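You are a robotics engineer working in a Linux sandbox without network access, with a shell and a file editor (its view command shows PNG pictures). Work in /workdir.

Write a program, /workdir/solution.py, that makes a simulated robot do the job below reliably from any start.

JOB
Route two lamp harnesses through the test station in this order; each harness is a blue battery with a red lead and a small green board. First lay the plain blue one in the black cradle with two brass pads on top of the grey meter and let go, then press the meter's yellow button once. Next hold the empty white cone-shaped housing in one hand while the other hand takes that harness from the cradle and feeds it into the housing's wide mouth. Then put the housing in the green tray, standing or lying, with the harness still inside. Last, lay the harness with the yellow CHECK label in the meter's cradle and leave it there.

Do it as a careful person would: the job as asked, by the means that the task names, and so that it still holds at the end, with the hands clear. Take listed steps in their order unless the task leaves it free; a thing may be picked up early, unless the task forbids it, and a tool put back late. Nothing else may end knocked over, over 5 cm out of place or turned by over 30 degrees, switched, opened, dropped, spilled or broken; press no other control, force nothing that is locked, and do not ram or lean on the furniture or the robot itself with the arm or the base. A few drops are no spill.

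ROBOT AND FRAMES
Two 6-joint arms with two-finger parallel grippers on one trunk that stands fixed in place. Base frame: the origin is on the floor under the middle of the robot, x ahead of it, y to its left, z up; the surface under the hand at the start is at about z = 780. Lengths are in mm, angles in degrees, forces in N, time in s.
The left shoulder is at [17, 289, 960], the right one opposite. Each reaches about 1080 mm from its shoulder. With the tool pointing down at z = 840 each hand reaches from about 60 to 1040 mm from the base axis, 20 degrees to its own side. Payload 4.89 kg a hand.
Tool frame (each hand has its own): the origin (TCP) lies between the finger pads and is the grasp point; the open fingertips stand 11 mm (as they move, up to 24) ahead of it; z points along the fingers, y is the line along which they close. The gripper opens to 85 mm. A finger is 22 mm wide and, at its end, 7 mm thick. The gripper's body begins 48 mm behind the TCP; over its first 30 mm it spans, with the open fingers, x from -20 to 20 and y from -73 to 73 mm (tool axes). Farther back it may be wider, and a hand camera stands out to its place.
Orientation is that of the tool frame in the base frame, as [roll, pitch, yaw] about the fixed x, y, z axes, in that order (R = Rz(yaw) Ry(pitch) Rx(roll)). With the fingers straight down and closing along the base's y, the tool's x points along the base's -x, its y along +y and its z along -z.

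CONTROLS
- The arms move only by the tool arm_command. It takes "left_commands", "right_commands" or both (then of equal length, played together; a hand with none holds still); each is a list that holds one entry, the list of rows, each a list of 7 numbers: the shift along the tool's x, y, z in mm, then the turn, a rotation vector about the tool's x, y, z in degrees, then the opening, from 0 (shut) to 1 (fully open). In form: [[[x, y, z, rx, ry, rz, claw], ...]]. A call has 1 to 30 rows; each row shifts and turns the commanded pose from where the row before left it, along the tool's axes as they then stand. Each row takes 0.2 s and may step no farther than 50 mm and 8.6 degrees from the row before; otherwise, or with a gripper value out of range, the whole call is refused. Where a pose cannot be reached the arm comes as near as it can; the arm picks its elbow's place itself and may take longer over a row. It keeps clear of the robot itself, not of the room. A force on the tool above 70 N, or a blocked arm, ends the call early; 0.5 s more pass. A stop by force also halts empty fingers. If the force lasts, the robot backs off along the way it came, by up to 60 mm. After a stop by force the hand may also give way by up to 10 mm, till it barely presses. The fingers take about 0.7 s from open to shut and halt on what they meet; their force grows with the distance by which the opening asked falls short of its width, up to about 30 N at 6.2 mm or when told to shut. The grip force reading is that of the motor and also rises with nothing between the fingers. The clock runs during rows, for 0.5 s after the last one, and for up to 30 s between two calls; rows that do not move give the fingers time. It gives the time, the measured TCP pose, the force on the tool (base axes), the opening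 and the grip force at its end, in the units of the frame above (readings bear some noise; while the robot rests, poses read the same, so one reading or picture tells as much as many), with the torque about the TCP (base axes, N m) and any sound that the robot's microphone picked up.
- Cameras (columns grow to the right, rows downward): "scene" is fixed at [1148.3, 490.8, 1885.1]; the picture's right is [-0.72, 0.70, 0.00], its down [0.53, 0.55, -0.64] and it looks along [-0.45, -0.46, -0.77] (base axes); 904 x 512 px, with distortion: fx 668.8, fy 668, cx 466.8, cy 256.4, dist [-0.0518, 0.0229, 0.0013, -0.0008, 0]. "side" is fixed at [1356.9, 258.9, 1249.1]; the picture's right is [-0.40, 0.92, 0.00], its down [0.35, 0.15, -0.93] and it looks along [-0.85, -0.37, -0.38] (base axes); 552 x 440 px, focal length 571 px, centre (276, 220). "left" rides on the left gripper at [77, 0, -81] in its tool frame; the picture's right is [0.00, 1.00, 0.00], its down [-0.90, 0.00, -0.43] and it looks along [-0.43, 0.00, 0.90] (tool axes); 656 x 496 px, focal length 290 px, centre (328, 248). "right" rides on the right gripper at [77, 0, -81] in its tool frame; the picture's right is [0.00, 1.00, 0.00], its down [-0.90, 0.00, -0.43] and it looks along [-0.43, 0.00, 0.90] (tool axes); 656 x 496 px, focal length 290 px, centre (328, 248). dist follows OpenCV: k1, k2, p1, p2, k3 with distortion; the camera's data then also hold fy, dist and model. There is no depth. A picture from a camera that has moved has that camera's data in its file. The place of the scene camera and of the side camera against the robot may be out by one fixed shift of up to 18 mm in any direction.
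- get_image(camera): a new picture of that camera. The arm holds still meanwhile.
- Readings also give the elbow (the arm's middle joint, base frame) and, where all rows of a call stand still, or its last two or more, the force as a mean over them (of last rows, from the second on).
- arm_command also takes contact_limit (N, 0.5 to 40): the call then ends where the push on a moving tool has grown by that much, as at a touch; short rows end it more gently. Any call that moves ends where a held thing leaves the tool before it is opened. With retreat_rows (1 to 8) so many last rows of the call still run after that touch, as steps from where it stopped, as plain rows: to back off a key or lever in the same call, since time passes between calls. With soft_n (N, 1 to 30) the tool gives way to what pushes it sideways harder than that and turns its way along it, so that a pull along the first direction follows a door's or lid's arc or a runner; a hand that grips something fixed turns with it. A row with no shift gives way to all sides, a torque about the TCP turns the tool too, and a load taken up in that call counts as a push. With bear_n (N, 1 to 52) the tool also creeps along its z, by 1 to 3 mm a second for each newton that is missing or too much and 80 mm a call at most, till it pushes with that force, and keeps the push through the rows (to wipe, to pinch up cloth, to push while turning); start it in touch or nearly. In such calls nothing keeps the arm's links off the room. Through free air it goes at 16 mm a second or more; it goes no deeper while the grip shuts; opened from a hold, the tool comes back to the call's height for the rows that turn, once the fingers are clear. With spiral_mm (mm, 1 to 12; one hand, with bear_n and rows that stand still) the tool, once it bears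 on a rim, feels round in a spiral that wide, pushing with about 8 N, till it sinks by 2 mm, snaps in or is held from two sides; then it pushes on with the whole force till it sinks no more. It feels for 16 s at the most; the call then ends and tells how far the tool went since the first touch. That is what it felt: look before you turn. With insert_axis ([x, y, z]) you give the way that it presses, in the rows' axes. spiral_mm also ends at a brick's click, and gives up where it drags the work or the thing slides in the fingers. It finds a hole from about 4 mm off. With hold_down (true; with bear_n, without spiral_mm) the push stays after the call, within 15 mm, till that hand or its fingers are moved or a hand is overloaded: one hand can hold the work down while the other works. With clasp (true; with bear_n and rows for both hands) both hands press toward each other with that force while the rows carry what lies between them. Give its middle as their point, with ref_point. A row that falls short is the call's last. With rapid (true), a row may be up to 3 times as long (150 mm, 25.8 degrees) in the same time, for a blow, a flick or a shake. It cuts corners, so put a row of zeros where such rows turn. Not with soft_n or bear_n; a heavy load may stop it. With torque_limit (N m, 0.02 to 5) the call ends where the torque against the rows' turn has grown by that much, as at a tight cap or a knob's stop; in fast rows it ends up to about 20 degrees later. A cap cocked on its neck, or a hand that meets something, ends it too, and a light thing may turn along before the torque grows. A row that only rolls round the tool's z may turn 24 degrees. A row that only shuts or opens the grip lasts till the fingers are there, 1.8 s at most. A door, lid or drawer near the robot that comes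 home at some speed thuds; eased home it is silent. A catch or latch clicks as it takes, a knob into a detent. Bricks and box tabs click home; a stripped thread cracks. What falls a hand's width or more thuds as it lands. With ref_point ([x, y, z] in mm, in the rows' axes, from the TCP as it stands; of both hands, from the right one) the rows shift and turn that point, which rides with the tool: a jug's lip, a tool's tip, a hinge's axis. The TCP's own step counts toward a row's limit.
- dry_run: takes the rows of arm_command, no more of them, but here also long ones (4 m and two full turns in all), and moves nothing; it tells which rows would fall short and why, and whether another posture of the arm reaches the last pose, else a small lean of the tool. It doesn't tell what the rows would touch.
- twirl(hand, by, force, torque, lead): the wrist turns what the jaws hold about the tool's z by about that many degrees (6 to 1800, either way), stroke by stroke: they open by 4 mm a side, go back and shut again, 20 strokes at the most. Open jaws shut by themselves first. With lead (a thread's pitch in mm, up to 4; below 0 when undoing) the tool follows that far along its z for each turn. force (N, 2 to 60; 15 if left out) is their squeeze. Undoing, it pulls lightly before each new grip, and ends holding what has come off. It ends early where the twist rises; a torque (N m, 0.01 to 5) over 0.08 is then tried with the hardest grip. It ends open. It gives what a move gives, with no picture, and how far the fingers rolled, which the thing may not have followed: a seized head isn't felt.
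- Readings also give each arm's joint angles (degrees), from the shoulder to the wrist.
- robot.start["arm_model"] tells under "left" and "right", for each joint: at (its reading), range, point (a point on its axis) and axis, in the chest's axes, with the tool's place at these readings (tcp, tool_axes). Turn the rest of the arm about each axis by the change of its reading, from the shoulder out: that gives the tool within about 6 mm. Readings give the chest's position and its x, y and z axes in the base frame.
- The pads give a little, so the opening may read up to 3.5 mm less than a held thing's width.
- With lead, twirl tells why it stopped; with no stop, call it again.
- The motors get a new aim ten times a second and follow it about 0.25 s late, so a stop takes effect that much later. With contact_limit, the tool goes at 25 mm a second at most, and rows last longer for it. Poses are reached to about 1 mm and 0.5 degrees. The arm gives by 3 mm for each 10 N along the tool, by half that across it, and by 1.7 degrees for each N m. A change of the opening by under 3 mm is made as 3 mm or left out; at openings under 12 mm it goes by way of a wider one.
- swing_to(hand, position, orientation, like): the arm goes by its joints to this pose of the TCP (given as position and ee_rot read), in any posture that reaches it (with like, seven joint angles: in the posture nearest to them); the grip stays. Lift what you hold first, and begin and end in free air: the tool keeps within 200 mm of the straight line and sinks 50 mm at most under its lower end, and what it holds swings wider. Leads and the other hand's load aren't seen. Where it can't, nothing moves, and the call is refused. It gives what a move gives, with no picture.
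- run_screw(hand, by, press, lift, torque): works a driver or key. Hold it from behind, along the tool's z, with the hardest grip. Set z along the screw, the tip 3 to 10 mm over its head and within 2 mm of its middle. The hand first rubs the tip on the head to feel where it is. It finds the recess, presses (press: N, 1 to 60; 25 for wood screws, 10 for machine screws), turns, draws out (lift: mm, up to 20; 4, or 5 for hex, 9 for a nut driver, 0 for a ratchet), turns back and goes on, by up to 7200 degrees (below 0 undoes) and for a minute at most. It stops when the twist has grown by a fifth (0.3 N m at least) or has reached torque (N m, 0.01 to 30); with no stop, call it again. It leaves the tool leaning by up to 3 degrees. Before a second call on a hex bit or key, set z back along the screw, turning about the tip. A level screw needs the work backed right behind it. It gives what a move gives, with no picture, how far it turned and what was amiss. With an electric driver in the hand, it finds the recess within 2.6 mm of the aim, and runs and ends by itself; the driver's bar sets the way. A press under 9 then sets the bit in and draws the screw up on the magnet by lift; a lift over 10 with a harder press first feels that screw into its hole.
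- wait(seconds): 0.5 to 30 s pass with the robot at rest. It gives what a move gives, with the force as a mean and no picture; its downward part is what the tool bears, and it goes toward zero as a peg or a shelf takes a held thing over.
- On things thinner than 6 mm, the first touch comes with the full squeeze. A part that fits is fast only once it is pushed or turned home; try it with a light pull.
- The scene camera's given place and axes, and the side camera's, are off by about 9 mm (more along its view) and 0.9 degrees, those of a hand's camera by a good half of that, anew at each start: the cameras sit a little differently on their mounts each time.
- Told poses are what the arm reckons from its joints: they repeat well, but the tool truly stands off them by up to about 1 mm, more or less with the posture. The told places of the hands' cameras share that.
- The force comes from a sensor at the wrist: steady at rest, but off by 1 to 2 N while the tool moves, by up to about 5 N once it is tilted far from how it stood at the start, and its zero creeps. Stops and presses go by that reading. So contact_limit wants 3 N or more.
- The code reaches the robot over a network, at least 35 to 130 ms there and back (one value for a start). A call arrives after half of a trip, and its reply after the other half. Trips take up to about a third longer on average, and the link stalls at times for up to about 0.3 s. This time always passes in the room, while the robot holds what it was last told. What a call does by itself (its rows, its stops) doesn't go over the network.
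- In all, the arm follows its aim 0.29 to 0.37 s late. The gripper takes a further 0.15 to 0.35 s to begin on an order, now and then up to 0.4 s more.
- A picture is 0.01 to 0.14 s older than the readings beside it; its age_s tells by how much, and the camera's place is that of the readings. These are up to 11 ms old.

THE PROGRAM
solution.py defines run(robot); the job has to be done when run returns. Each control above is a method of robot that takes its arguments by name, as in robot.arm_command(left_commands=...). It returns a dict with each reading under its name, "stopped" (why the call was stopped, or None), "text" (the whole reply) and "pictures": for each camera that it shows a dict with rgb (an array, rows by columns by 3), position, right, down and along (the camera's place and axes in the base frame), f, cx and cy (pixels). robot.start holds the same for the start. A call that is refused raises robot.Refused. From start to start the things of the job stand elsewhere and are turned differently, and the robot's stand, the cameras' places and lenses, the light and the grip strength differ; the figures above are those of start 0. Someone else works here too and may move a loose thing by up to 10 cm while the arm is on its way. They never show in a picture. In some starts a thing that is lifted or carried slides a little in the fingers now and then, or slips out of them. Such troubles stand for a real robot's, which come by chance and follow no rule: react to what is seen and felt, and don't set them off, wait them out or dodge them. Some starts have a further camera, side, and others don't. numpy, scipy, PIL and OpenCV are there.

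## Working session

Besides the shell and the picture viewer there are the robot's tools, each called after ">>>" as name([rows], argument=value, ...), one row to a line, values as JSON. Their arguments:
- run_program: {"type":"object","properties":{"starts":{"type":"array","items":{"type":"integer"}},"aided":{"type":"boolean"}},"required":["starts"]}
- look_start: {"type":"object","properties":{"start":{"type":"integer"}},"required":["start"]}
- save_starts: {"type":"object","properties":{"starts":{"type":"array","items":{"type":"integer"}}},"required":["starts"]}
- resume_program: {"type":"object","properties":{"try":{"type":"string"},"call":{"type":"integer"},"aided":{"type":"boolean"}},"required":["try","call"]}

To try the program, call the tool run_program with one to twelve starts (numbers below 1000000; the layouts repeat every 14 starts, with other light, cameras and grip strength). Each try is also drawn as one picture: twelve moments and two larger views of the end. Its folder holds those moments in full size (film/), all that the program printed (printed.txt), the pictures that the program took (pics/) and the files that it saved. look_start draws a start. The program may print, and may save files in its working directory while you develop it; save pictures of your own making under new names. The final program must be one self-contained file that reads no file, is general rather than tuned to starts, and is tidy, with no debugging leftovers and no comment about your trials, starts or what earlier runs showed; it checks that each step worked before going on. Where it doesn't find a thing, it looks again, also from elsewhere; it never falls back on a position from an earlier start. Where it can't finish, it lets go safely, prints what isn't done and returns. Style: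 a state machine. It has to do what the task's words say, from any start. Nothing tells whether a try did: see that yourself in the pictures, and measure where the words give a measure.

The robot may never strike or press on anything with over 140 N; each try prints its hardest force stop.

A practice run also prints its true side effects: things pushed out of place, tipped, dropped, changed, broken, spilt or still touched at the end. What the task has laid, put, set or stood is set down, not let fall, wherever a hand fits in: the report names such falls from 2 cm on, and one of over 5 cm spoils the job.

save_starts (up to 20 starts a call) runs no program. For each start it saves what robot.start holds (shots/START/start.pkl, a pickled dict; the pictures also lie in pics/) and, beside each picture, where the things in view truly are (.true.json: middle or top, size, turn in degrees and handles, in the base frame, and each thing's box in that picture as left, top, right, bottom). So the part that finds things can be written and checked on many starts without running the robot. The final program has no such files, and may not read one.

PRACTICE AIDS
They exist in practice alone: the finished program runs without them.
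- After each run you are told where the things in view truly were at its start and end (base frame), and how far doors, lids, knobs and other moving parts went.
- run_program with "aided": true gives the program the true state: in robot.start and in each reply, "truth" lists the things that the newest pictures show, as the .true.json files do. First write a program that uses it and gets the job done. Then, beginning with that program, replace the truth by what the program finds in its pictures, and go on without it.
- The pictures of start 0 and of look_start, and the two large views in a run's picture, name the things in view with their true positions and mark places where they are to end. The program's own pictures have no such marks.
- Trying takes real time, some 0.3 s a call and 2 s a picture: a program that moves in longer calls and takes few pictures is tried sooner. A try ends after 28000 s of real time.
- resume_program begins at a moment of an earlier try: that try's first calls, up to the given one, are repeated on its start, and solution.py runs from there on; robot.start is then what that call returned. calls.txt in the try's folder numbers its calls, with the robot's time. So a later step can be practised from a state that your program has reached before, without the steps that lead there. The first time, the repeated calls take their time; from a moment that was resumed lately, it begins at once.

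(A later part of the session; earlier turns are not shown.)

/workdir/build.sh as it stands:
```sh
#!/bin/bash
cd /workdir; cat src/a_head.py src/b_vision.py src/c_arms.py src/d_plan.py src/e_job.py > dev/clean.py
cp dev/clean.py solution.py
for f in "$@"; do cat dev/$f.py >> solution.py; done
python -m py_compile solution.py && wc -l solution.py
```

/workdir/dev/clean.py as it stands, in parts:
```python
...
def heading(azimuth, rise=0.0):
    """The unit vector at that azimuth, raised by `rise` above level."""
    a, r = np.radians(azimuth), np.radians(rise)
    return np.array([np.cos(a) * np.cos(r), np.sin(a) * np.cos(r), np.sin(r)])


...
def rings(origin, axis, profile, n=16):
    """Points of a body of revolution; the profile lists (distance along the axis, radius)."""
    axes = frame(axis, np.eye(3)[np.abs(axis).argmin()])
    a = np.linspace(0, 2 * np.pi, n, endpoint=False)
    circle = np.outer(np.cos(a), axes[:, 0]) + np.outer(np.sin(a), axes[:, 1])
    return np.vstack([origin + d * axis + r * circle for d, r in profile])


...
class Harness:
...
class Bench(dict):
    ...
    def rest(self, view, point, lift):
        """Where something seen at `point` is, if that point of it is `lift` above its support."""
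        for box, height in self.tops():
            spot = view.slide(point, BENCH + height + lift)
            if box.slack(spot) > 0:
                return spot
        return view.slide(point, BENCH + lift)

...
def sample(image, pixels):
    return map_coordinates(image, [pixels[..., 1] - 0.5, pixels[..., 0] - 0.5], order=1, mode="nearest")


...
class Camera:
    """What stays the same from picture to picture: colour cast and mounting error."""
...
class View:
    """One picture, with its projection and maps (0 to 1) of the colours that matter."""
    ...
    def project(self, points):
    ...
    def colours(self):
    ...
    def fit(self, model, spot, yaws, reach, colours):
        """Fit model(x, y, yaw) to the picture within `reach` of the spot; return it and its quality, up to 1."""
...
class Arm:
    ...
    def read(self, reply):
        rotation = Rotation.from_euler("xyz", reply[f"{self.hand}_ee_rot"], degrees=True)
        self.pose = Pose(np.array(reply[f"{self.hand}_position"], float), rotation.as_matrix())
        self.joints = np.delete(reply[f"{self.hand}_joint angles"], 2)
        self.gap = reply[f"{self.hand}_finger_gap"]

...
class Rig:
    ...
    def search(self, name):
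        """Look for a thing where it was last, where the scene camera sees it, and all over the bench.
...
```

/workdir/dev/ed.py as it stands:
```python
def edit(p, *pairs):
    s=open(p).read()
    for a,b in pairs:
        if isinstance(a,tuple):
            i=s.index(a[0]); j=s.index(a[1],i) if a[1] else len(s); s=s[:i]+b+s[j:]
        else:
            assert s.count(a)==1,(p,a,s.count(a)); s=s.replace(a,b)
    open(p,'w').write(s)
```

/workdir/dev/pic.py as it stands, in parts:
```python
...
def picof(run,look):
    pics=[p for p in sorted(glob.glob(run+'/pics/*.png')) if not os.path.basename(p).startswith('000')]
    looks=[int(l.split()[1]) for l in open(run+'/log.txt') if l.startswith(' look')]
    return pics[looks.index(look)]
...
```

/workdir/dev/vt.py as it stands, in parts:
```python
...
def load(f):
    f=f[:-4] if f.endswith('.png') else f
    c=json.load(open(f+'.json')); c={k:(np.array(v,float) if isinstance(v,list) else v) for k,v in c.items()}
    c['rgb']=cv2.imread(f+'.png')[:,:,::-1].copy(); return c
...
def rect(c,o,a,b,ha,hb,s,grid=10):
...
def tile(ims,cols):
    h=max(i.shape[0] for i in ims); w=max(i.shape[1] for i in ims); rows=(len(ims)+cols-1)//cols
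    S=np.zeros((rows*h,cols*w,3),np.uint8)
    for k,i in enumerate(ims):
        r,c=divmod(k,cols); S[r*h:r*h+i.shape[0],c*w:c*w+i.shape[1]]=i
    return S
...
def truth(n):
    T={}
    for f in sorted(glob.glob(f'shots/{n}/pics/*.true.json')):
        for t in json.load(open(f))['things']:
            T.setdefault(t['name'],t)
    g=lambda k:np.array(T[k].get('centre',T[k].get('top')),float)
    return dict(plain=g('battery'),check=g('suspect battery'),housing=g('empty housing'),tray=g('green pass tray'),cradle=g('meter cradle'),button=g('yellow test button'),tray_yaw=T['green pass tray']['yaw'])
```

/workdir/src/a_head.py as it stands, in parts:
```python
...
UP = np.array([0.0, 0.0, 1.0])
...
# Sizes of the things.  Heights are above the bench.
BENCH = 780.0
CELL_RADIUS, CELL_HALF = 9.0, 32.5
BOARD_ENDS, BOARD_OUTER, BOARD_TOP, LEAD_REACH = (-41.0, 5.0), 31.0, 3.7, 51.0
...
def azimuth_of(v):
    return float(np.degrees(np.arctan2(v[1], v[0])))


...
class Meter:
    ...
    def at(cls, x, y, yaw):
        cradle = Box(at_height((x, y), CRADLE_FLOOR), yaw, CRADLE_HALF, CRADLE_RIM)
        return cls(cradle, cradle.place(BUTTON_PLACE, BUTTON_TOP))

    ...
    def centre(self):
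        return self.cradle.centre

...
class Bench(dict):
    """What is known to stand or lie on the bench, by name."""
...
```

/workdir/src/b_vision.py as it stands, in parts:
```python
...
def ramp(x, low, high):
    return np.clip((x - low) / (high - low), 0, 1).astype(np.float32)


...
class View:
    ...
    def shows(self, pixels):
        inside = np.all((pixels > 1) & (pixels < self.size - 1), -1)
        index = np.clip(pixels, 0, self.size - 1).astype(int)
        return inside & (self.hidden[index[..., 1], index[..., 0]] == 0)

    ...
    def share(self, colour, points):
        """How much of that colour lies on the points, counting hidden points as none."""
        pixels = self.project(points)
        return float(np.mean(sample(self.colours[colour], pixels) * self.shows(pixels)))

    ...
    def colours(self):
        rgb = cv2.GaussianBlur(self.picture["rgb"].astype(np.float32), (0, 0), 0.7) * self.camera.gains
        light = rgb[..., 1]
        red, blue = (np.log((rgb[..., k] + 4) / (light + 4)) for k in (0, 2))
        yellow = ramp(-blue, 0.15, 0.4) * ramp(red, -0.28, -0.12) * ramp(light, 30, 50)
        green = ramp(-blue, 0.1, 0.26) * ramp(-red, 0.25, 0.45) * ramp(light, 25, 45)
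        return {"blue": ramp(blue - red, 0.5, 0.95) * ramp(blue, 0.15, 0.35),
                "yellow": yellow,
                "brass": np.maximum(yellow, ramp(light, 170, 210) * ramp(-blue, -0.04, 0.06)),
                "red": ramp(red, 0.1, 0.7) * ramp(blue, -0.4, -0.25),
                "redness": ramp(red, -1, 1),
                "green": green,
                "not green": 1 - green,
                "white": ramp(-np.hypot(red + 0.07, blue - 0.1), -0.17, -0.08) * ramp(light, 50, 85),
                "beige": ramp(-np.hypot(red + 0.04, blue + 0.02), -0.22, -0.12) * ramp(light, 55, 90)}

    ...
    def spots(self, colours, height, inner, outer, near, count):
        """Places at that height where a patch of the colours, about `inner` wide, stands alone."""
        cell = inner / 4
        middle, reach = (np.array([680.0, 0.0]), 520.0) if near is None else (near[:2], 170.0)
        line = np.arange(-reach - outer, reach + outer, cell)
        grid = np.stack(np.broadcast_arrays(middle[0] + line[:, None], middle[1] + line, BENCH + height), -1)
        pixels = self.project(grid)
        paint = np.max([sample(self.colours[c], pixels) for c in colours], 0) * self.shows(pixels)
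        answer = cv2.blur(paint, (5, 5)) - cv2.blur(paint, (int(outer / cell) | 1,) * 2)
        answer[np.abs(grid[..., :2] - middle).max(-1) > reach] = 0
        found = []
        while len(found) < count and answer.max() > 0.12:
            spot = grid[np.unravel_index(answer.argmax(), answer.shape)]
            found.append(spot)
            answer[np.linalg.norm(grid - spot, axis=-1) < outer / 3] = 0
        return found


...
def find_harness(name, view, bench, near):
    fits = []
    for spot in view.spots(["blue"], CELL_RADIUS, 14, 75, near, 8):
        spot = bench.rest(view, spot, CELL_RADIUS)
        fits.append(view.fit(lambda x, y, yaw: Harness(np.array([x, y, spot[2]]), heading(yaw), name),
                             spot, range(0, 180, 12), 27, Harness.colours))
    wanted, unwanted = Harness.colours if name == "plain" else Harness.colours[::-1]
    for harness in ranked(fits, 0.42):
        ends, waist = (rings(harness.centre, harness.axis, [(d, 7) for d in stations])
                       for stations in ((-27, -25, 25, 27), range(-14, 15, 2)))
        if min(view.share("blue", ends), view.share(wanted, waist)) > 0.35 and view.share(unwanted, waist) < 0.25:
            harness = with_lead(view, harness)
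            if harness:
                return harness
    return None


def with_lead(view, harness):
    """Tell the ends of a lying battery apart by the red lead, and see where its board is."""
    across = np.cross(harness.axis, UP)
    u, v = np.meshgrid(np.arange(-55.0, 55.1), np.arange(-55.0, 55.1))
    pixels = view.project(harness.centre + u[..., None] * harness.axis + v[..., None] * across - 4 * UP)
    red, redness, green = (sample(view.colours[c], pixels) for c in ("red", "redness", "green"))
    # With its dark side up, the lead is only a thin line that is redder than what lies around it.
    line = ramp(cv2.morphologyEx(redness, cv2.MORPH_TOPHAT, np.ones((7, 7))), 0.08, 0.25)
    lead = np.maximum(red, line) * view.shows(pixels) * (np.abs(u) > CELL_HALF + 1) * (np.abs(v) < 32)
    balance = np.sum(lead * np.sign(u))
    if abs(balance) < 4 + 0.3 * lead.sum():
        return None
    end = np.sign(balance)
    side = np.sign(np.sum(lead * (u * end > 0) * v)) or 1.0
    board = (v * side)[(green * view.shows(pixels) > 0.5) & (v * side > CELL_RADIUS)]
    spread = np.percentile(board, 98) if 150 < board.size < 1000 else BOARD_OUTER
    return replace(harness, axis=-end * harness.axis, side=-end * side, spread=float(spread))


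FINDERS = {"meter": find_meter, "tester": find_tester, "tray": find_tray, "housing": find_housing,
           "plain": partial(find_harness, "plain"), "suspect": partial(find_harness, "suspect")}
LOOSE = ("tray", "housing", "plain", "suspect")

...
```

```bash
cd /workdir; cat dev/ov.py; cat > dev/bl.py <<'E'
exec(open('dev/ov.py').read())
import glob,os,re
sys.path.insert(0,'dev'); import pic
from concurrent.futures import ProcessPoolExecutor
def one(run):
    out=[]
    L=open(run+'/log.txt').read().splitlines(); cams={}; look=None
    for i,l in enumerate(L):
        if l.startswith(' look'):
            look,cam=int(l.split()[1]),l.split()[2]; p=vt.load(pic.picof(run,look))
            if cam not in cams: cams[cam]=Camera(p)
        if l.startswith('  cal True'): cams[cam].error=np.array(l.split('[')[1].rstrip(']').split(),float)
        for m in re.finditer(r'(plain|suspect) (\d\.\d\d) \[([^\]]*)\] az(-?\d+)',l):
            v=View(p,cams[cam]); c=np.array(m[3].split(),float); ax=heading(float(m[4]))
            ends=rings(c,ax,[(d,7) for d in (-27,-25,25,27)]); px=v.project(ends)
            rgb=cv2.GaussianBlur(p['rgb'].astype(np.float32),(0,0),.7)*cams[cam].gains
            w=sample(v.colours['blue'],px); B=sample(rgb[...,2],px)
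            out.append((os.path.basename(run),look,cam,m[1],c.round(),round(float((w*B).sum()/max(w.sum(),1e-6))),round(float(w.mean()),2)))
    return out
with ProcessPoolExecutor(8) as ex: R=sum(ex.map(one,sorted(glob.glob('runs/01[4568]_*'))),[])
R.sort(key=lambda r:r[5])
for r in R[:45]: print(r)
print(len(R),np.percentile([r[5] for r in R],[5,10,50,90]))
E
python dev/bl.py
```

```text
import sys,time,pickle; sys.path.insert(0,'dev')
import vt
exec(open('dev/clean.py').read())
def toolof(c):
    A=np.array([c['right'],c['down'],c['along']]); T=np.array([[0,1,0],unit([-.903,0,-.43]),unit([-.43,0,.903])]); R=A.T@T
    R=frame(R[:,2],R[:,0]); return Pose(c['position']-R@[77,0,-81],R)
def viewof(run,f,gap):
    hand=f.split('_')[1]; s=vt.load(f'{run}/pics/000_{hand}'); C=Camera(s); C.calibrate(s,toolof(s))
    c=vt.load(f'{run}/pics/{f}'); t=toolof(c); h=hand_spheres(gap)
    return View(c,C,np.c_[t.point+h[:,:3]@t.axes.T,h[:,3]]),t
def draw(v,parts=(),mask=True):
    im=v.picture['rgb'][:,:,::-1].copy()
    if mask: im[v.hidden>0]=im[v.hidden>0]*.7+np.array([60,0,60])
    for p in parts: cv2.polylines(im,[(cv2.convexHull(v.project(p).astype(np.float32))*16-8).astype(np.int32)],True,(0,0,255),1,cv2.LINE_AA,4)
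    return im
('018_start421', 60, 'right', 'plain', array([ 334., -128.,  789.]), 37, 0.74)
('018_start421', 372, 'right', 'plain', array([ 335., -124.,  789.]), 38, 0.71)
('018_start421', 443, 'right', 'plain', array([ 333., -128.,  789.]), 39, 0.72)
('018_start421', 215, 'right', 'plain', array([ 408., -386.,  789.]), 40, 0.9)
('018_start421', 191, 'right', 'plain', array([ 334., -128.,  789.]), 41, 0.72)
('018_start421', 286, 'right', 'plain', array([ 334., -127.,  789.]), 41, 0.71)
('018_start421', 499, 'right', 'plain', array([ 334., -129.,  789.]), 41, 0.71)
('018_start421', 145, 'right', 'plain', array([ 410., -384.,  789.]), 42, 0.92)
('018_start421', 330, 'right', 'plain', array([ 333., -128.,  789.]), 42, 0.7)
('018_start421', 105, 'right', 'plain', array([ 409., -387.,  789.]), 43, 0.85)
('018_start421', 155, 'right', 'plain', array([ 408., -386.,  789.]), 43, 0.89)
('018_start421', 398, 'right', 'plain', array([ 334., -129.,  789.]), 43, 0.68)
('018_start421', 64, 'right', 'plain', array([ 329., -364.,  789.]), 45, 0.87)
('018_start421', 124, 'right', 'plain', array([ 409., -386.,  789.]), 45, 0.87)
('018_start421', 164, 'right', 'plain', array([ 411., -385.,  789.]), 45, 0.91)
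('018_start421', 135, 'right', 'plain', array([ 409., -386.,  789.]), 46, 0.87)
('018_start421', 226, 'right', 'plain', array([ 408., -387.,  789.]), 46, 0.88)
('018_start421', 77, 'right', 'plain', array([ 410., -387.,  789.]), 48, 0.89)
('018_start421', 115, 'right', 'plain', array([ 410., -386.,  789.]), 48, 0.86)
('018_start421', 68, 'right', 'plain', array([ 280., -513.,  789.]), 49, 0.59)
('018_start421', 205, 'right', 'plain', array([ 408., -386.,  789.]), 52, 0.88)
('018_start421', 197, 'right', 'plain', array([ 301., -697.,  789.]), 53, 1.0)
('018_start421', 80, 'right', 'plain', array([ 375., -499.,  789.]), 55, 0.94)
('018_start421', 70, 'right', 'plain', array([ 305., -694.,  789.]), 60, 0.9)
('018_start421', 195, 'right', 'plain', array([ 286., -528.,  789.]), 61, 1.0)
('015_start308', 75, 'left', 'suspect', array([688., 169., 789.]), 95, 0.62)
('014_start204', 5, 'right', 'suspect', array([740., 212., 789.]), 104, 0.76)
('016_start429', 77, 'left', 'suspect', array([684., 282., 789.]), 109, 0.43)
('018_start442', 5, 'right', 'suspect', array([734., 219., 789.]), 128, 0.58)
('016_start427', 128, 'left', 'suspect', array([641., 222., 789.]), 130, 0.47)
('018_start439', 76, 'right', 'suspect', array([637., 276., 789.]), 132, 0.49)
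('016_start425', 5, 'right', 'suspect', array([638., 268., 789.]), 137, 0.99)
('018_start442', 5, 'right', 'plain', array([735.,  99., 789.]), 138, 0.67)
('014_start200', 5, 'right', 'suspect', array([736., 267., 789.]), 143, 0.6)
('015_start301', 86, 'left', 'suspect', array([641., 219., 789.]), 144, 0.51)
('015_start309', 5, 'right', 'suspect', array([747., 214., 789.]), 146, 0.6)
('018_start433', 5, 'right', 'suspect', array([741., 220., 789.]), 148, 0.73)
('018_start442', 54, 'right', 'suspect', array([738., 224., 789.]), 148, 0.95)
('018_start438', 120, 'left', 'suspect', array([735., 269., 789.]), 150, 0.44)
('015_start304', 5, 'right', 'plain', array([637.,  50., 789.]), 153, 1.0)
('015_start304', 47, 'right', 'suspect', array([636., 175., 789.]), 154, 0.42)
('016_start424', 5, 'right', 'plain', array([737., 150., 789.]), 158, 0.87)
('018_start442', 10, 'right', 'suspect', array([740., 219., 789.]), 159, 0.9)
('015_start306', 5, 'right', 'suspect', array([738., 218., 789.]), 160, 0.9)
('016_start424', 90, 'right', 'suspect', array([737., 274., 789.]), 160, 1.0)
624 [137.2 174.  224.  280. ]
```

```bash
cd /workdir; cat > dev/top.py <<'E'
import sys; sys.path.insert(0,'dev'); import vt,cv2,numpy as np
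ims=[]
for n in sys.argv[1:]:
    c=vt.load(f'shots/{n}/pics/000_scene'); T=vt.truth(int(n))
    im=vt.rect(c,(700,100,780),(0,-1,0),(-1,0,0),700,600,0.45,grid=100)
    cv2.putText(im,f"{n} {T['cradle'][:2]}",(5,20),0,.6,(0,255,255),2); ims.append(im)
cv2.imwrite('v/a.png',vt.tile(ims,2))
E
ls shots/1/pics; python dev/top.py 1 5 10 6
```

```text
000_left.json
000_left.png
000_left.true.json
000_right.json
000_right.png
000_right.true.json
000_scene.json
000_scene.png
000_scene.true.json
000_side.json
000_side.png
000_side.true.json
```

View /workdir/v/a.png

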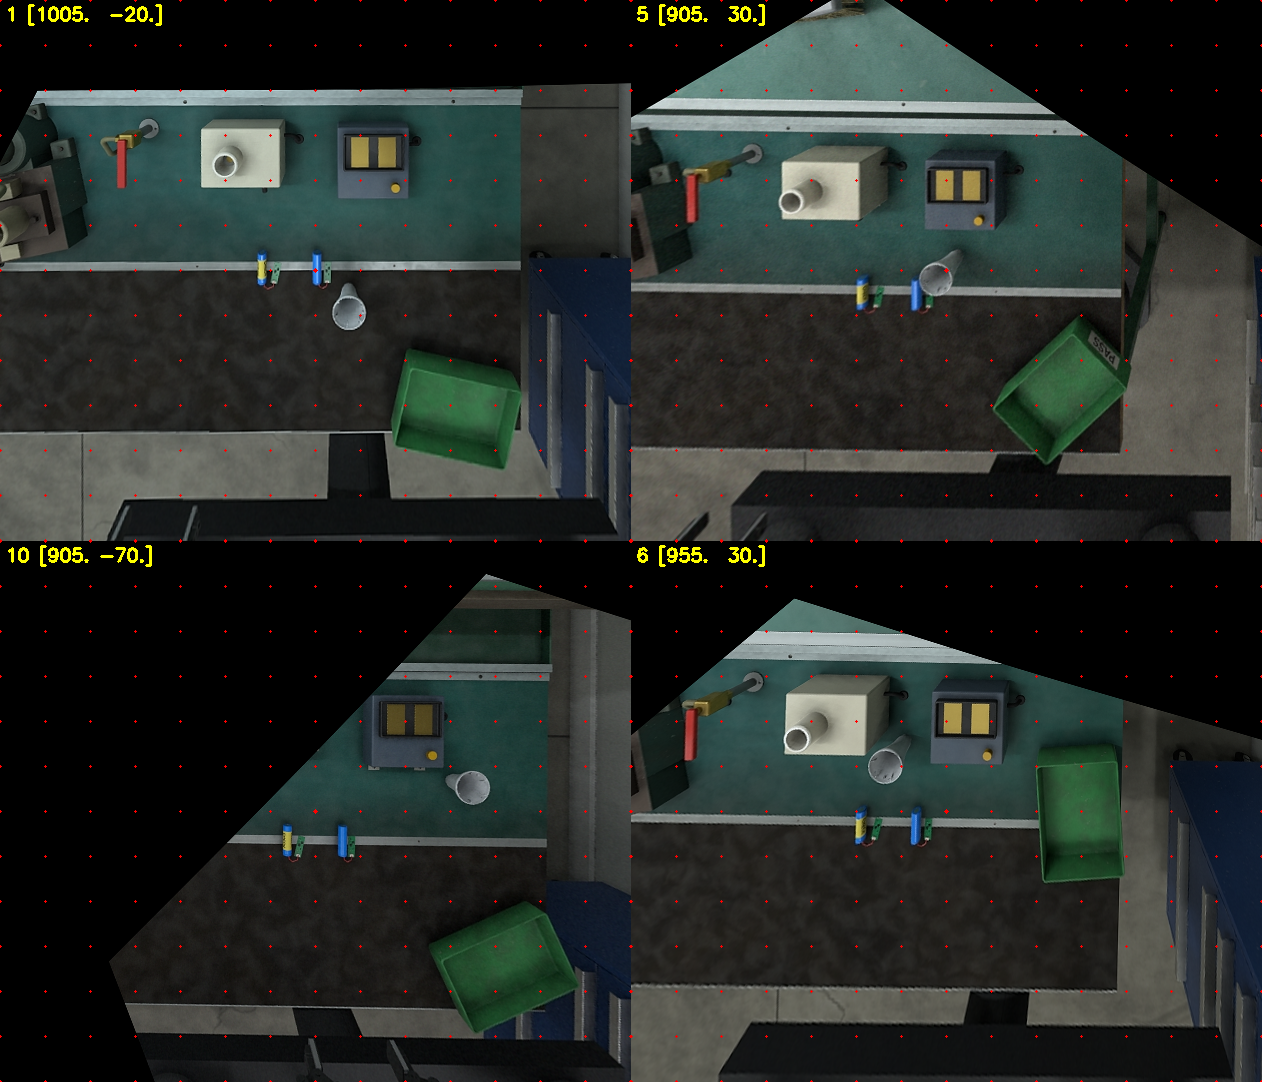

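```bash
cd /workdir; python - <<'E'
import sys; sys.path.insert(0,'dev')
from ed import edit
edit('src/a_head.py',
("""BENCH = 780.0
CELL""","""BENCH, BENCH_MIDDLE, BENCH_HALF = 780.0, (690.0, 110.0), (430.0, 510.0)
CELL"""))
edit('src/b_vision.py',
("""        return {"blue": ramp(blue - red, 0.5, 0.95) * ramp(blue, 0.15, 0.35),
""","""        any_blue = ramp(blue - red, 0.5, 0.95) * ramp(blue, 0.15, 0.35)
        return {"blue": any_blue,
                "bright blue": any_blue * ramp(rgb[..., 2], 55, 85),
"""),
("""        middle, reach = (np.array([680.0, 0.0]), 520.0) if near is None else (near[:2], 170.0)
""","""        middle, reach = (BENCH_MIDDLE, max(BENCH_HALF)) if near is None else (near[:2], 170.0)
"""),
("""        answer[np.abs(grid[..., :2] - middle).max(-1) > reach] = 0
""","""        for centre, half in ((middle, reach), (BENCH_MIDDLE, BENCH_HALF)):
            answer[np.any(np.abs(grid[..., :2] - centre) > half, -1)] = 0
"""),
("""view.spots(["blue"], CELL_RADIUS""","""view.spots(["bright blue"], CELL_RADIUS"""),
("""        if min(view.share("blue", ends), view.share(wanted, waist)) > 0.35 and view.share(unwanted, waist) < 0.25:
""","""        if (view.share("bright blue", ends) > 0.35 and view.share(wanted, waist) > 0.3
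                and view.share(unwanted, waist) < 0.25):
"""),
(("def with_lead(","FINDERS = "),'''def with_lead(view, harness):
    """Tell the ends of a lying battery apart by its lead and board, and see how far the board stands out."""
    across = np.cross(harness.axis, UP)
    u, v = np.meshgrid(np.arange(-55.0, 55.1), np.arange(-55.0, 55.1))
    pixels = view.project(harness.centre + u[..., None] * harness.axis + v[..., None] * across - 4 * UP)
    red, redness, green = (sample(view.colours[c], pixels) for c in ("red", "redness", "green"))
    # With its dark side up, the lead is only a thin line that is redder than what lies around it.
    line = ramp(cv2.morphologyEx(redness, cv2.MORPH_TOPHAT, np.ones((7, 7))), 0.08, 0.25)
    lead = np.maximum(red, line) * (np.abs(u) > CELL_HALF + 1) * (np.abs(v) < 32)
    board = (green > 0.5) & view.shows(pixels)
    board &= 150 < board.sum() < 1000       # any more green is the tray's
    marks = lead * view.shows(pixels) + 0.25 * board
    balance = np.sum(marks * np.sign(u))
    if abs(balance) < 4 + 0.3 * marks.sum():
        return None
    end = np.sign(balance)
    side = np.sign(np.sum(marks * (u * end > 0) * v)) or 1.0
    spread = np.percentile(v[board] * side, 98) if board.any() else BOARD_OUTER
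    return replace(harness, axis=-end * harness.axis, side=-end * side, spread=float(spread))


'''))
E
./build.sh hook
cat > dev/rf.py <<'E'
# re-run the harness finder on logged pictures, compare with the log
exec(open('dev/ov.py').read())
import glob,os,re
sys.path.insert(0,'dev'); import pic
from concurrent.futures import ProcessPoolExecutor
def one(run):
    out=[]; L=open(run+'/log.txt').read().splitlines(); cams={}; look=None; b=Bench(); last={}
    for i,l in enumerate(L):
        if l.startswith(' look'):
            look,cam=int(l.split()[1]),l.split()[2]; p=vt.load(pic.picof(run,look))
            if cam not in cams: cams[cam]=Camera(p)
        if l.startswith('  cal True'): cams[cam].error=np.array(l.split('[')[1].rstrip(']').split(),float)
        m=re.search(r'meter \d\.\d\d \[([^\]]*)\] (-?[\d.]+)',l)
        if m: b['meter']=Meter.at(*map(float,m[1].split()),float(m[2]))
        for m in re.finditer(r'(plain|suspect) (\d\.\d\d) (\[([^\]]*)\] az(-?\d+) el\S+ s(-?\d) w(\d+)|--)',l):
            if m[4] is None and float(m[2])<0.6: continue
            v=View(p,cams[cam]); c=np.array(m[4].split(),float) if m[4] else None
            h=FINDERS[m[1]](v,b,c)
            new=None if h is None else (h.centre.round(),round(azimuth_of(h.axis)),h.side,round(h.spread))
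            same=(h is None)==(c is None) and (h is None or (np.linalg.norm(h.centre-c)<3 and h.axis@heading(float(m[5]))>.98 and h.side==float(m[6]) and abs(h.spread-float(m[7]))<4))
            out.append((same,os.path.basename(run),look,cam,m[0],new))
    return out
with ProcessPoolExecutor(8) as ex: R=sum(ex.map(one,sorted(sum([glob.glob('runs/'+a) for a in sys.argv[1:]],[]))),[])
for r in R:
    if not r[0]: print(*r[1:])
print(len(R),sum(r[0] for r in R))
E
nproc; OMP_NUM_THREADS=1 timeout 570 python dev/rf.py '018_*' '016_start42[146]'
```

```text
1644 solution.py
2
016_start421 36 right plain 0.91 [996.1 -19.9 845. ] az74 el0 s1 w31 (array([996., -20., 845.]), 74, np.float64(-1.0), 28)
016_start421 38 right plain 0.86 [995.9 -20.1 845. ] az73 el0 s1 w31 (array([996., -20., 845.]), 74, np.float64(-1.0), 27)
016_start421 40 right plain 0.95 [996.3 -19.3 845. ] az74 el0 s1 w31 (array([996., -19., 845.]), 75, np.float64(-1.0), 29)
016_start421 49 right plain 0.87 [995.6 -19.5 845. ] az73 el0 s1 w31 (array([995., -20., 845.]), 73, np.float64(-1.0), 27)
016_start421 50 right plain 0.86 [995.5 -19.3 845. ] az73 el0 s1 w31 (array([995., -19., 845.]), 73, np.float64(-1.0), 27)
016_start421 51 right plain 0.88 [995.7 -20.2 845. ] az74 el0 s1 w31 (array([996., -20., 845.]), 74, np.float64(-1.0), 28)
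016_start421 52 right plain 0.88 [995.8 -20.1 845. ] az74 el0 s1 w31 (array([996., -20., 845.]), 74, np.float64(-1.0), 28)
016_start421 53 right plain 0.87 [995.7 -20.2 845. ] az74 el0 s1 w31 (array([996., -20., 845.]), 74, np.float64(-1.0), 28)
016_start421 54 right plain 0.87 [995.8 -19.8 845. ] az74 el0 s1 w31 (array([996., -20., 845.]), 74, np.float64(-1.0), 28)
016_start421 55 right plain 0.88 [995.8 -20.  845. ] az74 el0 s1 w31 (array([996., -20., 845.]), 74, np.float64(-1.0), 28)
016_start421 56 right plain 0.88 [995.7 -20.3 845. ] az74 el0 s1 w31 (array([996., -20., 845.]), 74, np.float64(-1.0), 28)
016_start421 57 right plain 0.88 [995.8 -20.1 845. ] az73 el0 s1 w31 (array([996., -20., 845.]), 74, np.float64(-1.0), 28)
016_start421 58 right plain 0.87 [995.8 -20.1 845. ] az74 el0 s1 w31 (array([996., -20., 845.]), 74, np.float64(-1.0), 28)
016_start421 59 right plain 0.88 [995.9 -20.  845. ] az74 el0 s1 w31 (array([996., -20., 845.]), 74, np.float64(-1.0), 28)
016_start424 72 right plain 0.58 [790.6 104.5 789. ] az67 el0 s-1 w30 None
016_start424 81 right plain 0.67 [788.5 107.5 789. ] az67 el0 s-1 w28 None
016_start424 88 right plain 0.65 [789.2 107.7 789. ] az67 el0 s-1 w28 None
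016_start424 95 right plain 0.66 [789.4 107.4 789. ] az67 el0 s-1 w28 None
016_start424 102 right plain 0.67 [788. 107. 789.] az65 el0 s-1 w27 None
016_start424 110 right plain 0.66 [789.6 108.2 789. ] az67 el0 s-1 w28 None
016_start424 114 right plain 0.90 [788.2 107.5 789. ] az65 el0 s-1 w29 None
016_start426 10 right suspect 0.86 -- (array([687., 273., 789.]), 0, np.float64(1.0), 31)
016_start426 101 right suspect 0.71 [874.3 215.2 789. ] az-79 el-0 s-1 w29 None
016_start426 124 right suspect 0.86 -- (array([785., 218., 789.]), -17, np.float64(-1.0), 27)
016_start426 131 right suspect 0.84 -- (array([785., 218., 789.]), -17, np.float64(-1.0), 28)
016_start426 138 right suspect 0.86 -- (array([785., 218., 789.]), -17, np.float64(-1.0), 28)
016_start426 140 right suspect 0.60 -- (array([785., 220., 789.]), -22, np.float64(-1.0), 25)
016_start426 147 right suspect 0.60 -- (array([785., 219., 789.]), -22, np.float64(-1.0), 26)
016_start426 175 right suspect 0.60 -- (array([785., 220., 789.]), -22, np.float64(-1.0), 25)
016_start426 182 right suspect 0.60 -- (array([785., 219., 789.]), -21, np.float64(-1.0), 26)
016_start426 189 right suspect 0.61 -- (array([785., 220., 789.]), -22, np.float64(-1.0), 25)
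016_start426 196 right suspect 0.60 -- (array([784., 220., 789.]), -22, np.float64(-1.0), 25)
016_start426 201 right suspect 0.86 -- (array([785., 218., 789.]), -17, np.float64(-1.0), 28)
016_start426 203 right suspect 0.60 -- (array([785., 219., 789.]), -22, np.float64(-1.0), 26)
016_start426 208 right suspect 0.86 -- (array([784., 218., 789.]), -17, np.float64(-1.0), 28)
016_start426 217 right suspect 0.61 -- (array([785., 220., 789.]), -22, np.float64(-1.0), 25)
016_start426 230 right suspect 0.85 -- (array([785., 218., 789.]), -17, np.float64(-1.0), 28)
016_start426 232 right suspect 0.61 -- (array([785., 219., 789.]), -22, np.float64(-1.0), 26)
018_start421 36 right plain 0.80 -- (array([1002.,   -2.,  845.]), 95, np.float64(-1.0), 21)
018_start421 50 right plain 0.79 -- (array([1003.,   -2.,  845.]), 95, np.float64(-1.0), 22)
018_start421 52 right plain 0.80 -- (array([1003.,   -2.,  845.]), 95, np.float64(-1.0), 21)
018_start421 60 right plain 0.74 [ 333.8 -127.6  789. ] az-179 el-0 s1 w51 None
018_start421 64 right plain 0.52 [ 328.9 -363.6  789. ] az90 el0 s-1 w31 None
018_start421 68 right plain 0.47 [ 280.2 -512.8  789. ] az-180 el-0 s-1 w31 None
018_start421 70 right plain 0.55 [ 305.2 -693.9  789. ] az-78 el-0 s1 w31 None
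018_start421 77 right plain 0.56 [ 409.7 -386.7  789. ] az-103 el-0 s-1 w55 None
018_start421 80 right plain 0.49 [ 375.2 -498.8  789. ] az77 el0 s-1 w31 None
018_start421 95 right plain 0.79 -- (array([998.,  -3., 845.]), 95, np.float64(-1.0), 21)
018_start421 99 right plain 0.78 -- (array([1002.,   -4.,  845.]), 96, np.float64(-1.0), 22)
018_start421 105 right plain 0.48 [ 409.2 -386.6  789. ] az-104 el-0 s-1 w54 None
018_start421 115 right plain 0.47 [ 410.1 -385.9  789. ] az-103 el-0 s-1 w55 None
018_start421 124 right plain 0.46 [ 409.2 -386.4  789. ] az-103 el-0 s-1 w55 None
018_start421 135 right plain 0.52 [ 409.1 -386.5  789. ] az-103 el-0 s-1 w54 None
018_start421 145 right plain 0.52 [ 410.  -384.5  789. ] az-103 el-0 s-1 w54 None
018_start421 155 right plain 0.51 [ 408.5 -386.4  789. ] az-103 el-0 s-1 w54 None
018_start421 164 right plain 0.48 [ 411.1 -384.7  789. ] az-103 el-0 s-1 w55 None
018_start421 178 right plain 0.80 [997.7  -2.5 845. ] az-85 el-0 s-1 w31 (array([998.,  -3., 845.]), 95, np.float64(-1.0), 21)
018_start421 181 right plain 0.89 -- (array([1002.,   -2.,  845.]), 94, np.float64(-1.0), 21)
018_start421 183 right plain 0.82 -- (array([1002.,   -1.,  845.]), 95, np.float64(-1.0), 21)
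018_start421 191 right plain 0.72 [ 333.5 -128.4  789. ] az-179 el-0 s1 w51 None
018_start421 195 right plain 0.52 [ 285.8 -527.6  789. ] az179 el-0 s-1 w31 None
018_start421 197 right plain 0.58 [ 300.8 -697.3  789. ] az-90 el-0 s1 w31 None
018_start421 205 right plain 0.46 [ 408.4 -386.3  789. ] az-103 el-0 s-1 w54 None
018_start421 215 right plain 0.48 [ 408.5 -386.   789. ] az-104 el-0 s-1 w54 None
018_start421 226 right plain 0.51 [ 408.5 -386.8  789. ] az-103 el-0 s-1 w55 None
018_start421 241 right plain 0.81 [998.2  -4.4 845. ] az-86 el-0 s-1 w31 (array([999.,  -5., 845.]), 94, np.float64(-1.0), 20)
018_start421 246 right plain 0.89 -- (array([1002.,   -2.,  845.]), 95, np.float64(-1.0), 21)
018_start421 248 right plain 0.82 -- (array([1002.,   -2.,  845.]), 95, np.float64(-1.0), 21)
018_start421 263 right plain 0.79 -- (array([1003.,   -2.,  845.]), 95, np.float64(-1.0), 22)
018_start421 278 right plain 0.80 -- (array([1003.,   -1.,  845.]), 95, np.float64(-1.0), 22)
018_start421 286 right plain 0.70 [ 333.5 -126.9  789. ] az-180 el-0 s1 w52 None
018_start421 305 right plain 0.89 -- (array([1002.,   -1.,  845.]), 94, np.float64(-1.0), 21)
018_start421 305 right suspect 0.72 -- (array([740., 223., 789.]), -1, np.float64(1.0), 43)
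018_start421 307 right plain 0.82 -- (array([1002.,   -1.,  845.]), 95, np.float64(-1.0), 21)
018_start421 322 right plain 0.78 -- (array([1004.,   -1.,  845.]), 95, np.float64(-1.0), 22)
018_start421 330 right plain 0.70 [ 332.6 -128.5  789. ] az180 el-0 s1 w52 None
018_start421 349 right plain 0.91 -- (array([1002.,   -0.,  845.]), 95, np.float64(-1.0), 21)
018_start421 351 right plain 0.82 -- (array([1002.,   -1.,  845.]), 95, np.float64(-1.0), 21)
018_start421 365 right plain 0.82 -- (array([1002.,   -1.,  845.]), 95, np.float64(-1.0), 21)
018_start421 372 right plain 0.74 [ 334.9 -123.7  789. ] az180 el-0 s1 w52 None
018_start421 389 right plain 0.91 -- (array([1002.,   -1.,  845.]), 94, np.float64(-1.0), 21)
018_start421 391 right plain 0.83 -- (array([1002.,   -2.,  845.]), 95, np.float64(-1.0), 21)
018_start421 398 right plain 0.70 [ 333.6 -128.9  789. ] az-180 el-0 s1 w52 None
018_start421 417 right plain 0.89 -- (array([1002.,   -1.,  845.]), 94, np.float64(-1.0), 21)
018_start421 419 right plain 0.80 -- (array([1003.,   -1.,  845.]), 95, np.float64(-1.0), 21)
018_start421 433 right plain 0.71 [1006.6   -0.5  845. ] az106 el0 s-1 w33 (array([1003.,   -2.,  845.]), 97, np.float64(-1.0), 25)
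018_start421 436 right plain 0.82 -- (array([1002.,   -1.,  845.]), 95, np.float64(-1.0), 21)
018_start421 443 right plain 0.70 [ 333.2 -127.8  789. ] az-180 el-0 s1 w52 None
018_start421 462 right plain 0.89 -- (array([1002.,   -0.,  845.]), 95, np.float64(-1.0), 21)
018_start421 462 right suspect 0.76 -- (array([740., 223., 789.]), 0, np.float64(1.0), 43)
018_start421 464 right plain 0.82 -- (array([1002.,   -1.,  845.]), 95, np.float64(-1.0), 21)
018_start421 478 right plain 0.90 [1001.4   12.5  845. ] az96 el0 s-1 w22 (array([1002.,   -0.,  845.]), 95, np.float64(-1.0), 21)
018_start421 499 right plain 0.68 [ 333.8 -128.7  789. ] az-180 el-0 s1 w53 None
018_start421 534 right plain 1.00 -- (array([1010.,   -0.,  845.]), 73, np.float64(-1.0), 16)
018_start432 95 right suspect 0.63 [1001.7   -6.5  845. ] az50 el0 s1 w25 None
018_start438 75 right plain 0.54 [807.8 -97.2 789. ] az-115 el-0 s-1 w29 None
018_start438 77 right plain 0.99 [806.8 -95.8 789. ] az-115 el-0 s-1 w27 None
018_start438 97 right plain 0.73 [ 778.7 -120.8  789. ] az-61 el-0 s-1 w30 None
018_start441 30 right suspect 0.97 -- (array([639., 221., 789.]), 0, np.float64(1.0), 40)
018_start442 10 right plain 0.67 -- (array([741.,  99., 789.]), 1, np.float64(1.0), 31)
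018_start442 131 right suspect 0.75 [1005.4  -18.8  845. ] az45 el0 s1 w38 None
373 272
```

```bash
cd /workdir; cat > dev/wl.py <<'E'
exec(open('dev/ov.py').read())
import glob,os,re
sys.path.insert(0,'dev'); import pic
def viewat(run,want):
    L=open(run+'/log.txt').read().splitlines(); cams={}; 
    for i,l in enumerate(L):
        if l.startswith(' look'):
            look,cam=int(l.split()[1]),l.split()[2]
            if cam not in cams or look==want: p=vt.load(pic.picof(run,look))
            if cam not in cams: cams[cam]=Camera(p)
            if look==want: return View(p,cams[cam]),L[i+1:i+4]
        if l.startswith('  cal True'): cams[cam].error=np.array(l.split('[')[1].rstrip(']').split(),float)
if __name__=='__main__':
  ims=[]
  for a in sys.argv[1:]:
    run,look,name=a.split(','); view,L=viewat('runs/'+run,int(look))
    m=re.search(name+r' (\d\.\d\d) \[([^\]]*)\] az(-?\d+)',' '.join(L)); h=Harness(np.array(m[2].split(),float),heading(float(m[3])),name)
    across = np.cross(h.axis, UP); u, v = np.meshgrid(np.arange(-55.0, 55.1), np.arange(-55.0, 55.1))
    px = view.project(h.centre + u[..., None] * h.axis + v[..., None] * across - 4 * UP)
    red, redness, green = (sample(view.colours[c], px) for c in ("red", "redness", "green"))
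    line = ramp(cv2.morphologyEx(redness, cv2.MORPH_TOPHAT, np.ones((7, 7))), 0.08, 0.25)
    lead = np.maximum(red, line) * (np.abs(u) > CELL_HALF + 1) * (np.abs(v) < 32); board=green>.5
    rgb=np.stack([sample(view.picture['rgb'][...,k].astype(float),px) for k in (2,1,0)],-1).astype(np.uint8)
    print(a,'lead',(lead*np.sign(u)).sum().round(),lead.sum().round(),'board',(board*np.sign(u)).sum(),board.sum(),'mean u',u[board].mean().round())
    ims.append(cv2.resize(np.vstack([rgb,(np.stack([0*lead,board,lead],-1)*255).astype(np.uint8)]),None,fx=2,fy=2))
  cv2.imwrite('v/a.png',vt.tile(ims,6))
E
python dev/wl.py 016_start424,114,plain 016_start426,101,suspect 018_start432,95,suspect 018_start438,77,plain 018_start438,97,plain 018_start442,131,suspect
```

```text
016_start424,114,plain lead -29.0 31.0 board 18.0 582 mean u 1.0
016_start426,101,suspect lead -10.0 12.0 board -25.0 747 mean u -1.0
018_start432,95,suspect lead -99.0 102.0 board -294.0 469 mean u -14.0
018_start438,77,plain lead -40.0 40.0 board 234.0 245 mean u 12.0
018_start438,97,plain lead -26.0 26.0 board -51.0 604 mean u -1.0
018_start442,131,suspect lead -125.0 125.0 board -409.0 566 mean u -15.0
```

View /workdir/v/a.png

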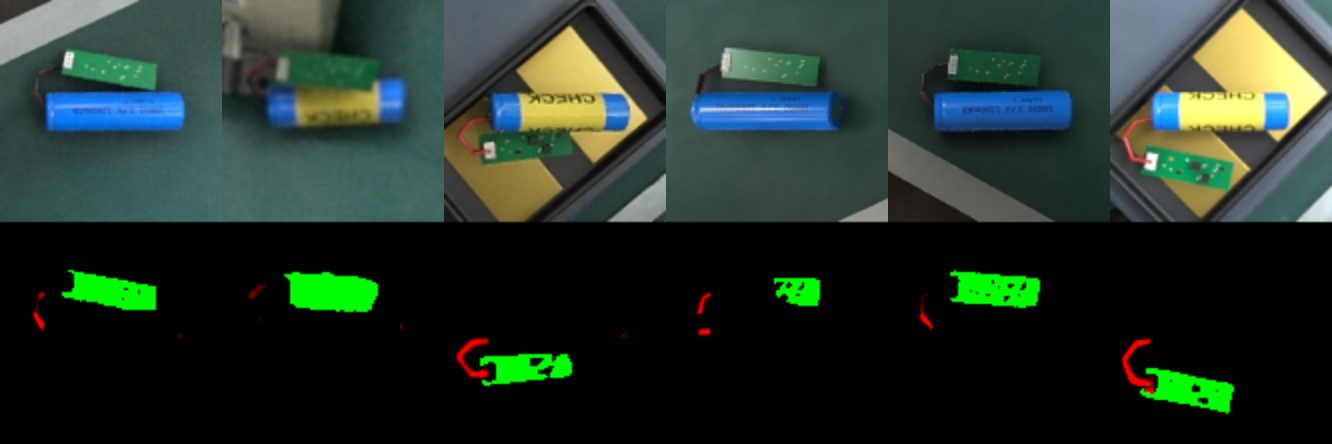

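```bash
cd /workdir; python - <<'E'
import sys; sys.path.insert(0,'dev')
from ed import edit
edit('src/b_vision.py',
(("def with_lead(","FINDERS = "),'''def with_lead(view, harness):
    """Tell the ends of a lying battery apart by the lead or board that stands out beyond one of them."""
    across = np.cross(harness.axis, UP)
    u, v = np.meshgrid(np.arange(-55.0, 55.1), np.arange(-55.0, 55.1))
    pixels = view.project(harness.centre + u[..., None] * harness.axis + v[..., None] * across - 4 * UP)
    red, redness, green = (sample(view.colours[c], pixels) for c in ("red", "redness", "green"))
    # With its dark side up, the lead is only a thin line that is redder than what lies around it.
    line = ramp(cv2.morphologyEx(redness, cv2.MORPH_TOPHAT, np.ones((7, 7))), 0.08, 0.25)
    board = (green > 0.5) & view.shows(pixels)
    board &= 150 < board.sum() < 1000       # more green than that is the tray's
    marks = np.max([red, line, 0.5 * board], 0) * view.shows(pixels) * (np.abs(u) > CELL_HALF + 1) * (np.abs(v) < 32)
    balance = np.sum(marks * np.sign(u))
    if abs(balance) < 4 + 0.3 * marks.sum():
        return None
    end = np.sign(balance)
    side = np.sign(np.sum((marks * (u * end > 0) + board) * v)) or 1.0
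    spread = np.percentile(v[board] * side, 98) if board.any() else BOARD_OUTER
    return replace(harness, axis=-end * harness.axis, side=-end * side, spread=float(spread))


'''))
E
./build.sh hook
OMP_NUM_THREADS=1 timeout 570 python dev/rf.py '018_*' '016_start42[146]' | sed 's/np.float64//; s/array//' | grep -v "016_start421\|016_start426 [12].. .*-- (" | cut -c1-150
```

```text
1643 solution.py
016_start424 76 right plain 0.87 -- (([788., 107., 789.]), 66, (-1.0), 29)
016_start424 78 right plain 0.76 -- (([791., 108., 789.]), 68, (-1.0), 31)
016_start424 83 right plain 0.88 -- (([788., 107., 789.]), 65, (-1.0), 29)
016_start424 85 right plain 0.76 -- (([790., 108., 789.]), 67, (-1.0), 31)
016_start424 90 right plain 0.91 -- (([788., 108., 789.]), 65, (-1.0), 29)
016_start424 92 right plain 0.75 -- (([791., 108., 789.]), 67, (-1.0), 32)
016_start424 97 right plain 0.90 -- (([788., 107., 789.]), 65, (-1.0), 29)
016_start424 99 right plain 0.72 -- (([791., 108., 789.]), 67, (-1.0), 32)
016_start424 105 right plain 0.88 -- (([788., 108., 789.]), 65, (-1.0), 29)
016_start424 107 right plain 0.74 -- (([790., 106., 789.]), 67, (-1.0), 31)
016_start426 10 right suspect 0.86 -- (([687., 273., 789.]), 0, (1.0), 31)
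018_start421 36 right plain 0.80 -- (([1002.,   -2.,  845.]), 95, (-1.0), 21)
018_start421 50 right plain 0.79 -- (([1003.,   -2.,  845.]), 95, (-1.0), 22)
018_start421 52 right plain 0.80 -- (([1003.,   -2.,  845.]), 95, (-1.0), 21)
018_start421 60 right plain 0.74 [ 333.8 -127.6  789. ] az-179 el-0 s1 w51 None
018_start421 64 right plain 0.52 [ 328.9 -363.6  789. ] az90 el0 s-1 w31 None
018_start421 68 right plain 0.47 [ 280.2 -512.8  789. ] az-180 el-0 s-1 w31 None
018_start421 70 right plain 0.55 [ 305.2 -693.9  789. ] az-78 el-0 s1 w31 None
018_start421 77 right plain 0.56 [ 409.7 -386.7  789. ] az-103 el-0 s-1 w55 None
018_start421 80 right plain 0.49 [ 375.2 -498.8  789. ] az77 el0 s-1 w31 None
018_start421 99 right plain 0.78 -- (([1002.,   -4.,  845.]), 96, (-1.0), 22)
018_start421 105 right plain 0.48 [ 409.2 -386.6  789. ] az-104 el-0 s-1 w54 None
018_start421 115 right plain 0.47 [ 410.1 -385.9  789. ] az-103 el-0 s-1 w55 None
018_start421 124 right plain 0.46 [ 409.2 -386.4  789. ] az-103 el-0 s-1 w55 None
018_start421 135 right plain 0.52 [ 409.1 -386.5  789. ] az-103 el-0 s-1 w54 None
018_start421 145 right plain 0.52 [ 410.  -384.5  789. ] az-103 el-0 s-1 w54 None
018_start421 155 right plain 0.51 [ 408.5 -386.4  789. ] az-103 el-0 s-1 w54 None
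018_start421 164 right plain 0.48 [ 411.1 -384.7  789. ] az-103 el-0 s-1 w55 None
018_start421 178 right plain 0.80 [997.7  -2.5 845. ] az-85 el-0 s-1 w31 None
018_start421 181 right plain 0.89 -- (([1002.,   -2.,  845.]), 94, (-1.0), 21)
018_start421 183 right plain 0.82 -- (([1002.,   -1.,  845.]), 95, (-1.0), 21)
018_start421 191 right plain 0.72 [ 333.5 -128.4  789. ] az-179 el-0 s1 w51 None
018_start421 195 right plain 0.52 [ 285.8 -527.6  789. ] az179 el-0 s-1 w31 None
018_start421 197 right plain 0.58 [ 300.8 -697.3  789. ] az-90 el-0 s1 w31 None
018_start421 205 right plain 0.46 [ 408.4 -386.3  789. ] az-103 el-0 s-1 w54 None
018_start421 215 right plain 0.48 [ 408.5 -386.   789. ] az-104 el-0 s-1 w54 None
018_start421 226 right plain 0.51 [ 408.5 -386.8  789. ] az-103 el-0 s-1 w55 None
018_start421 241 right plain 0.81 [998.2  -4.4 845. ] az-86 el-0 s-1 w31 None
018_start421 246 right plain 0.89 -- (([1002.,   -2.,  845.]), 95, (-1.0), 21)
018_start421 248 right plain 0.82 -- (([1002.,   -2.,  845.]), 95, (-1.0), 21)
018_start421 263 right plain 0.79 -- (([1003.,   -2.,  845.]), 95, (-1.0), 22)
018_start421 278 right plain 0.80 -- (([1003.,   -1.,  845.]), 95, (-1.0), 22)
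018_start421 286 right plain 0.70 [ 333.5 -126.9  789. ] az-180 el-0 s1 w52 None
018_start421 305 right plain 0.89 -- (([1002.,   -1.,  845.]), 94, (-1.0), 21)
018_start421 307 right plain 0.82 -- (([1002.,   -1.,  845.]), 95, (-1.0), 21)
018_start421 322 right plain 0.78 -- (([1004.,   -1.,  845.]), 95, (-1.0), 22)
018_start421 330 right plain 0.70 [ 332.6 -128.5  789. ] az180 el-0 s1 w52 None
018_start421 349 right plain 0.91 -- (([1002.,   -0.,  845.]), 95, (-1.0), 21)
018_start421 351 right plain 0.82 -- (([1002.,   -1.,  845.]), 95, (-1.0), 21)
018_start421 365 right plain 0.82 -- (([1002.,   -1.,  845.]), 95, (-1.0), 21)
018_start421 372 right plain 0.74 [ 334.9 -123.7  789. ] az180 el-0 s1 w52 None
018_start421 389 right plain 0.91 -- (([1002.,   -1.,  845.]), 94, (-1.0), 21)
018_start421 391 right plain 0.83 -- (([1002.,   -2.,  845.]), 95, (-1.0), 21)
018_start421 398 right plain 0.70 [ 333.6 -128.9  789. ] az-180 el-0 s1 w52 None
018_start421 417 right plain 0.89 -- (([1002.,   -1.,  845.]), 94, (-1.0), 21)
018_start421 419 right plain 0.80 -- (([1003.,   -1.,  845.]), 95, (-1.0), 21)
018_start421 433 right plain 0.71 [1006.6   -0.5  845. ] az106 el0 s-1 w33 (([1003.,   -2.,  845.]), 97, (-1.0), 25)
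018_start421 436 right plain 0.82 -- (([1002.,   -1.,  845.]), 95, (-1.0), 21)
018_start421 443 right plain 0.70 [ 333.2 -127.8  789. ] az-180 el-0 s1 w52 None
018_start421 462 right plain 0.89 -- (([1002.,   -0.,  845.]), 95, (-1.0), 21)
018_start421 464 right plain 0.82 -- (([1002.,   -1.,  845.]), 95, (-1.0), 21)
018_start421 478 right plain 0.90 [1001.4   12.5  845. ] az96 el0 s-1 w22 (([1002.,   -0.,  845.]), 95, (-1.0), 21)
018_start421 499 right plain 0.68 [ 333.8 -128.7  789. ] az-180 el-0 s1 w53 None
018_start421 534 right plain 1.00 -- (([1010.,   -0.,  845.]), 73, (-1.0), 16)
018_start432 95 right suspect 0.63 [1001.7   -6.5  845. ] az50 el0 s1 w25 None
018_start441 30 right suspect 0.97 -- (([639., 221., 789.]), 0, (1.0), 40)
018_start442 10 right plain 0.67 -- (([741.,  99., 789.]), 1, (1.0), 31)
018_start442 131 right suspect 0.75 [1005.4  -18.8  845. ] az45 el0 s1 w38 None
373 263
```

```bash
cd /workdir; cat > /tmp/d.py <<'E'
import sys; sys.argv=['x']
__name__='m'
exec(open('dev/wl.py').read())
for run,look,c,az,M in (('018_start432',95,(1001.7,-6.5,845),50,(1005,-20,0)),('018_start442',131,(1005.4,-18.8,845),45,(1005,-20,0)),('018_start433',None,None,None,None)):
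    if not look: continue
    view,L=viewat('runs/'+run,look); print(L[0]); b=Bench(meter=Meter.at(*M)); c=np.array(c,float)
    for col in ('blue','bright blue'):
        print(col,[ (s.round(), b.rest(view,s,9).round()) for s in view.spots([col],9,14,75,c,8)])
    for spot in view.spots(['bright blue'],9,14,75,c,8):
        spot=b.rest(view,spot,9); h,q=view.fit(lambda x, y, yaw: Harness(np.array([x, y, spot[2]]), heading(yaw), 'suspect'),spot, range(0, 180, 12), 27, Harness.colours)
        ends, waist = (rings(h.centre, h.axis, [(d, 7) for d in st]) for st in ((-27, -25, 25, 27), range(-14, 15, 2)))
        print(h.centre,azimuth_of(h.axis),q,view.share('bright blue',ends),view.share('blue',ends),view.share('yellow',waist),view.share('blue',waist))
E
python /tmp/d.py
```

```text
    suspect 0.63 [1001.7   -6.5  845. ] az50 el0 s1 w25
blue [(array([998., -20., 789.]), array([985., -25., 845.])), (array([1040.,   28.,  789.]), array([1020.,   16.,  845.]))]
bright blue [(array([998., -20., 789.]), array([985., -25., 845.])), (array([1040.,   28.,  789.]), array([1020.,   16.,  845.]))]
[1005.3  -54.3  845. ] -0.07505093061752358 0.5208197606358833 0.0 0.0 0.9112485647201538 0.0
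[1003.5   -9.7  845. ] 40.92311153819753 0.39791550398513215 0.6333191394805908 0.6333191394805908 0.9017472863197327 1.4716009673065855e-06
    suspect 0.75 [1005.4  -18.8  845. ] az45 el0 s1 w38
blue [(array([981., -43., 789.]), array([985., -38., 845.])), (array([1033.,    6.,  789.]), array([1026.,    0.,  845.]))]
bright blue [(array([981., -43., 789.]), array([985., -38., 845.])), (array([1033.,    6.,  789.]), array([1026.,    0.,  845.]))]
[1014.3   -9.8  845. ] 45.73704978245355 0.547202408934633 0.0 0.0 0.7537957429885864 0.17121414840221405
[1009.1   14.9  845. ] -0.4669616725926385 0.4818063092728457 0.0 0.0 0.9383891224861145 0.022374311462044716
```

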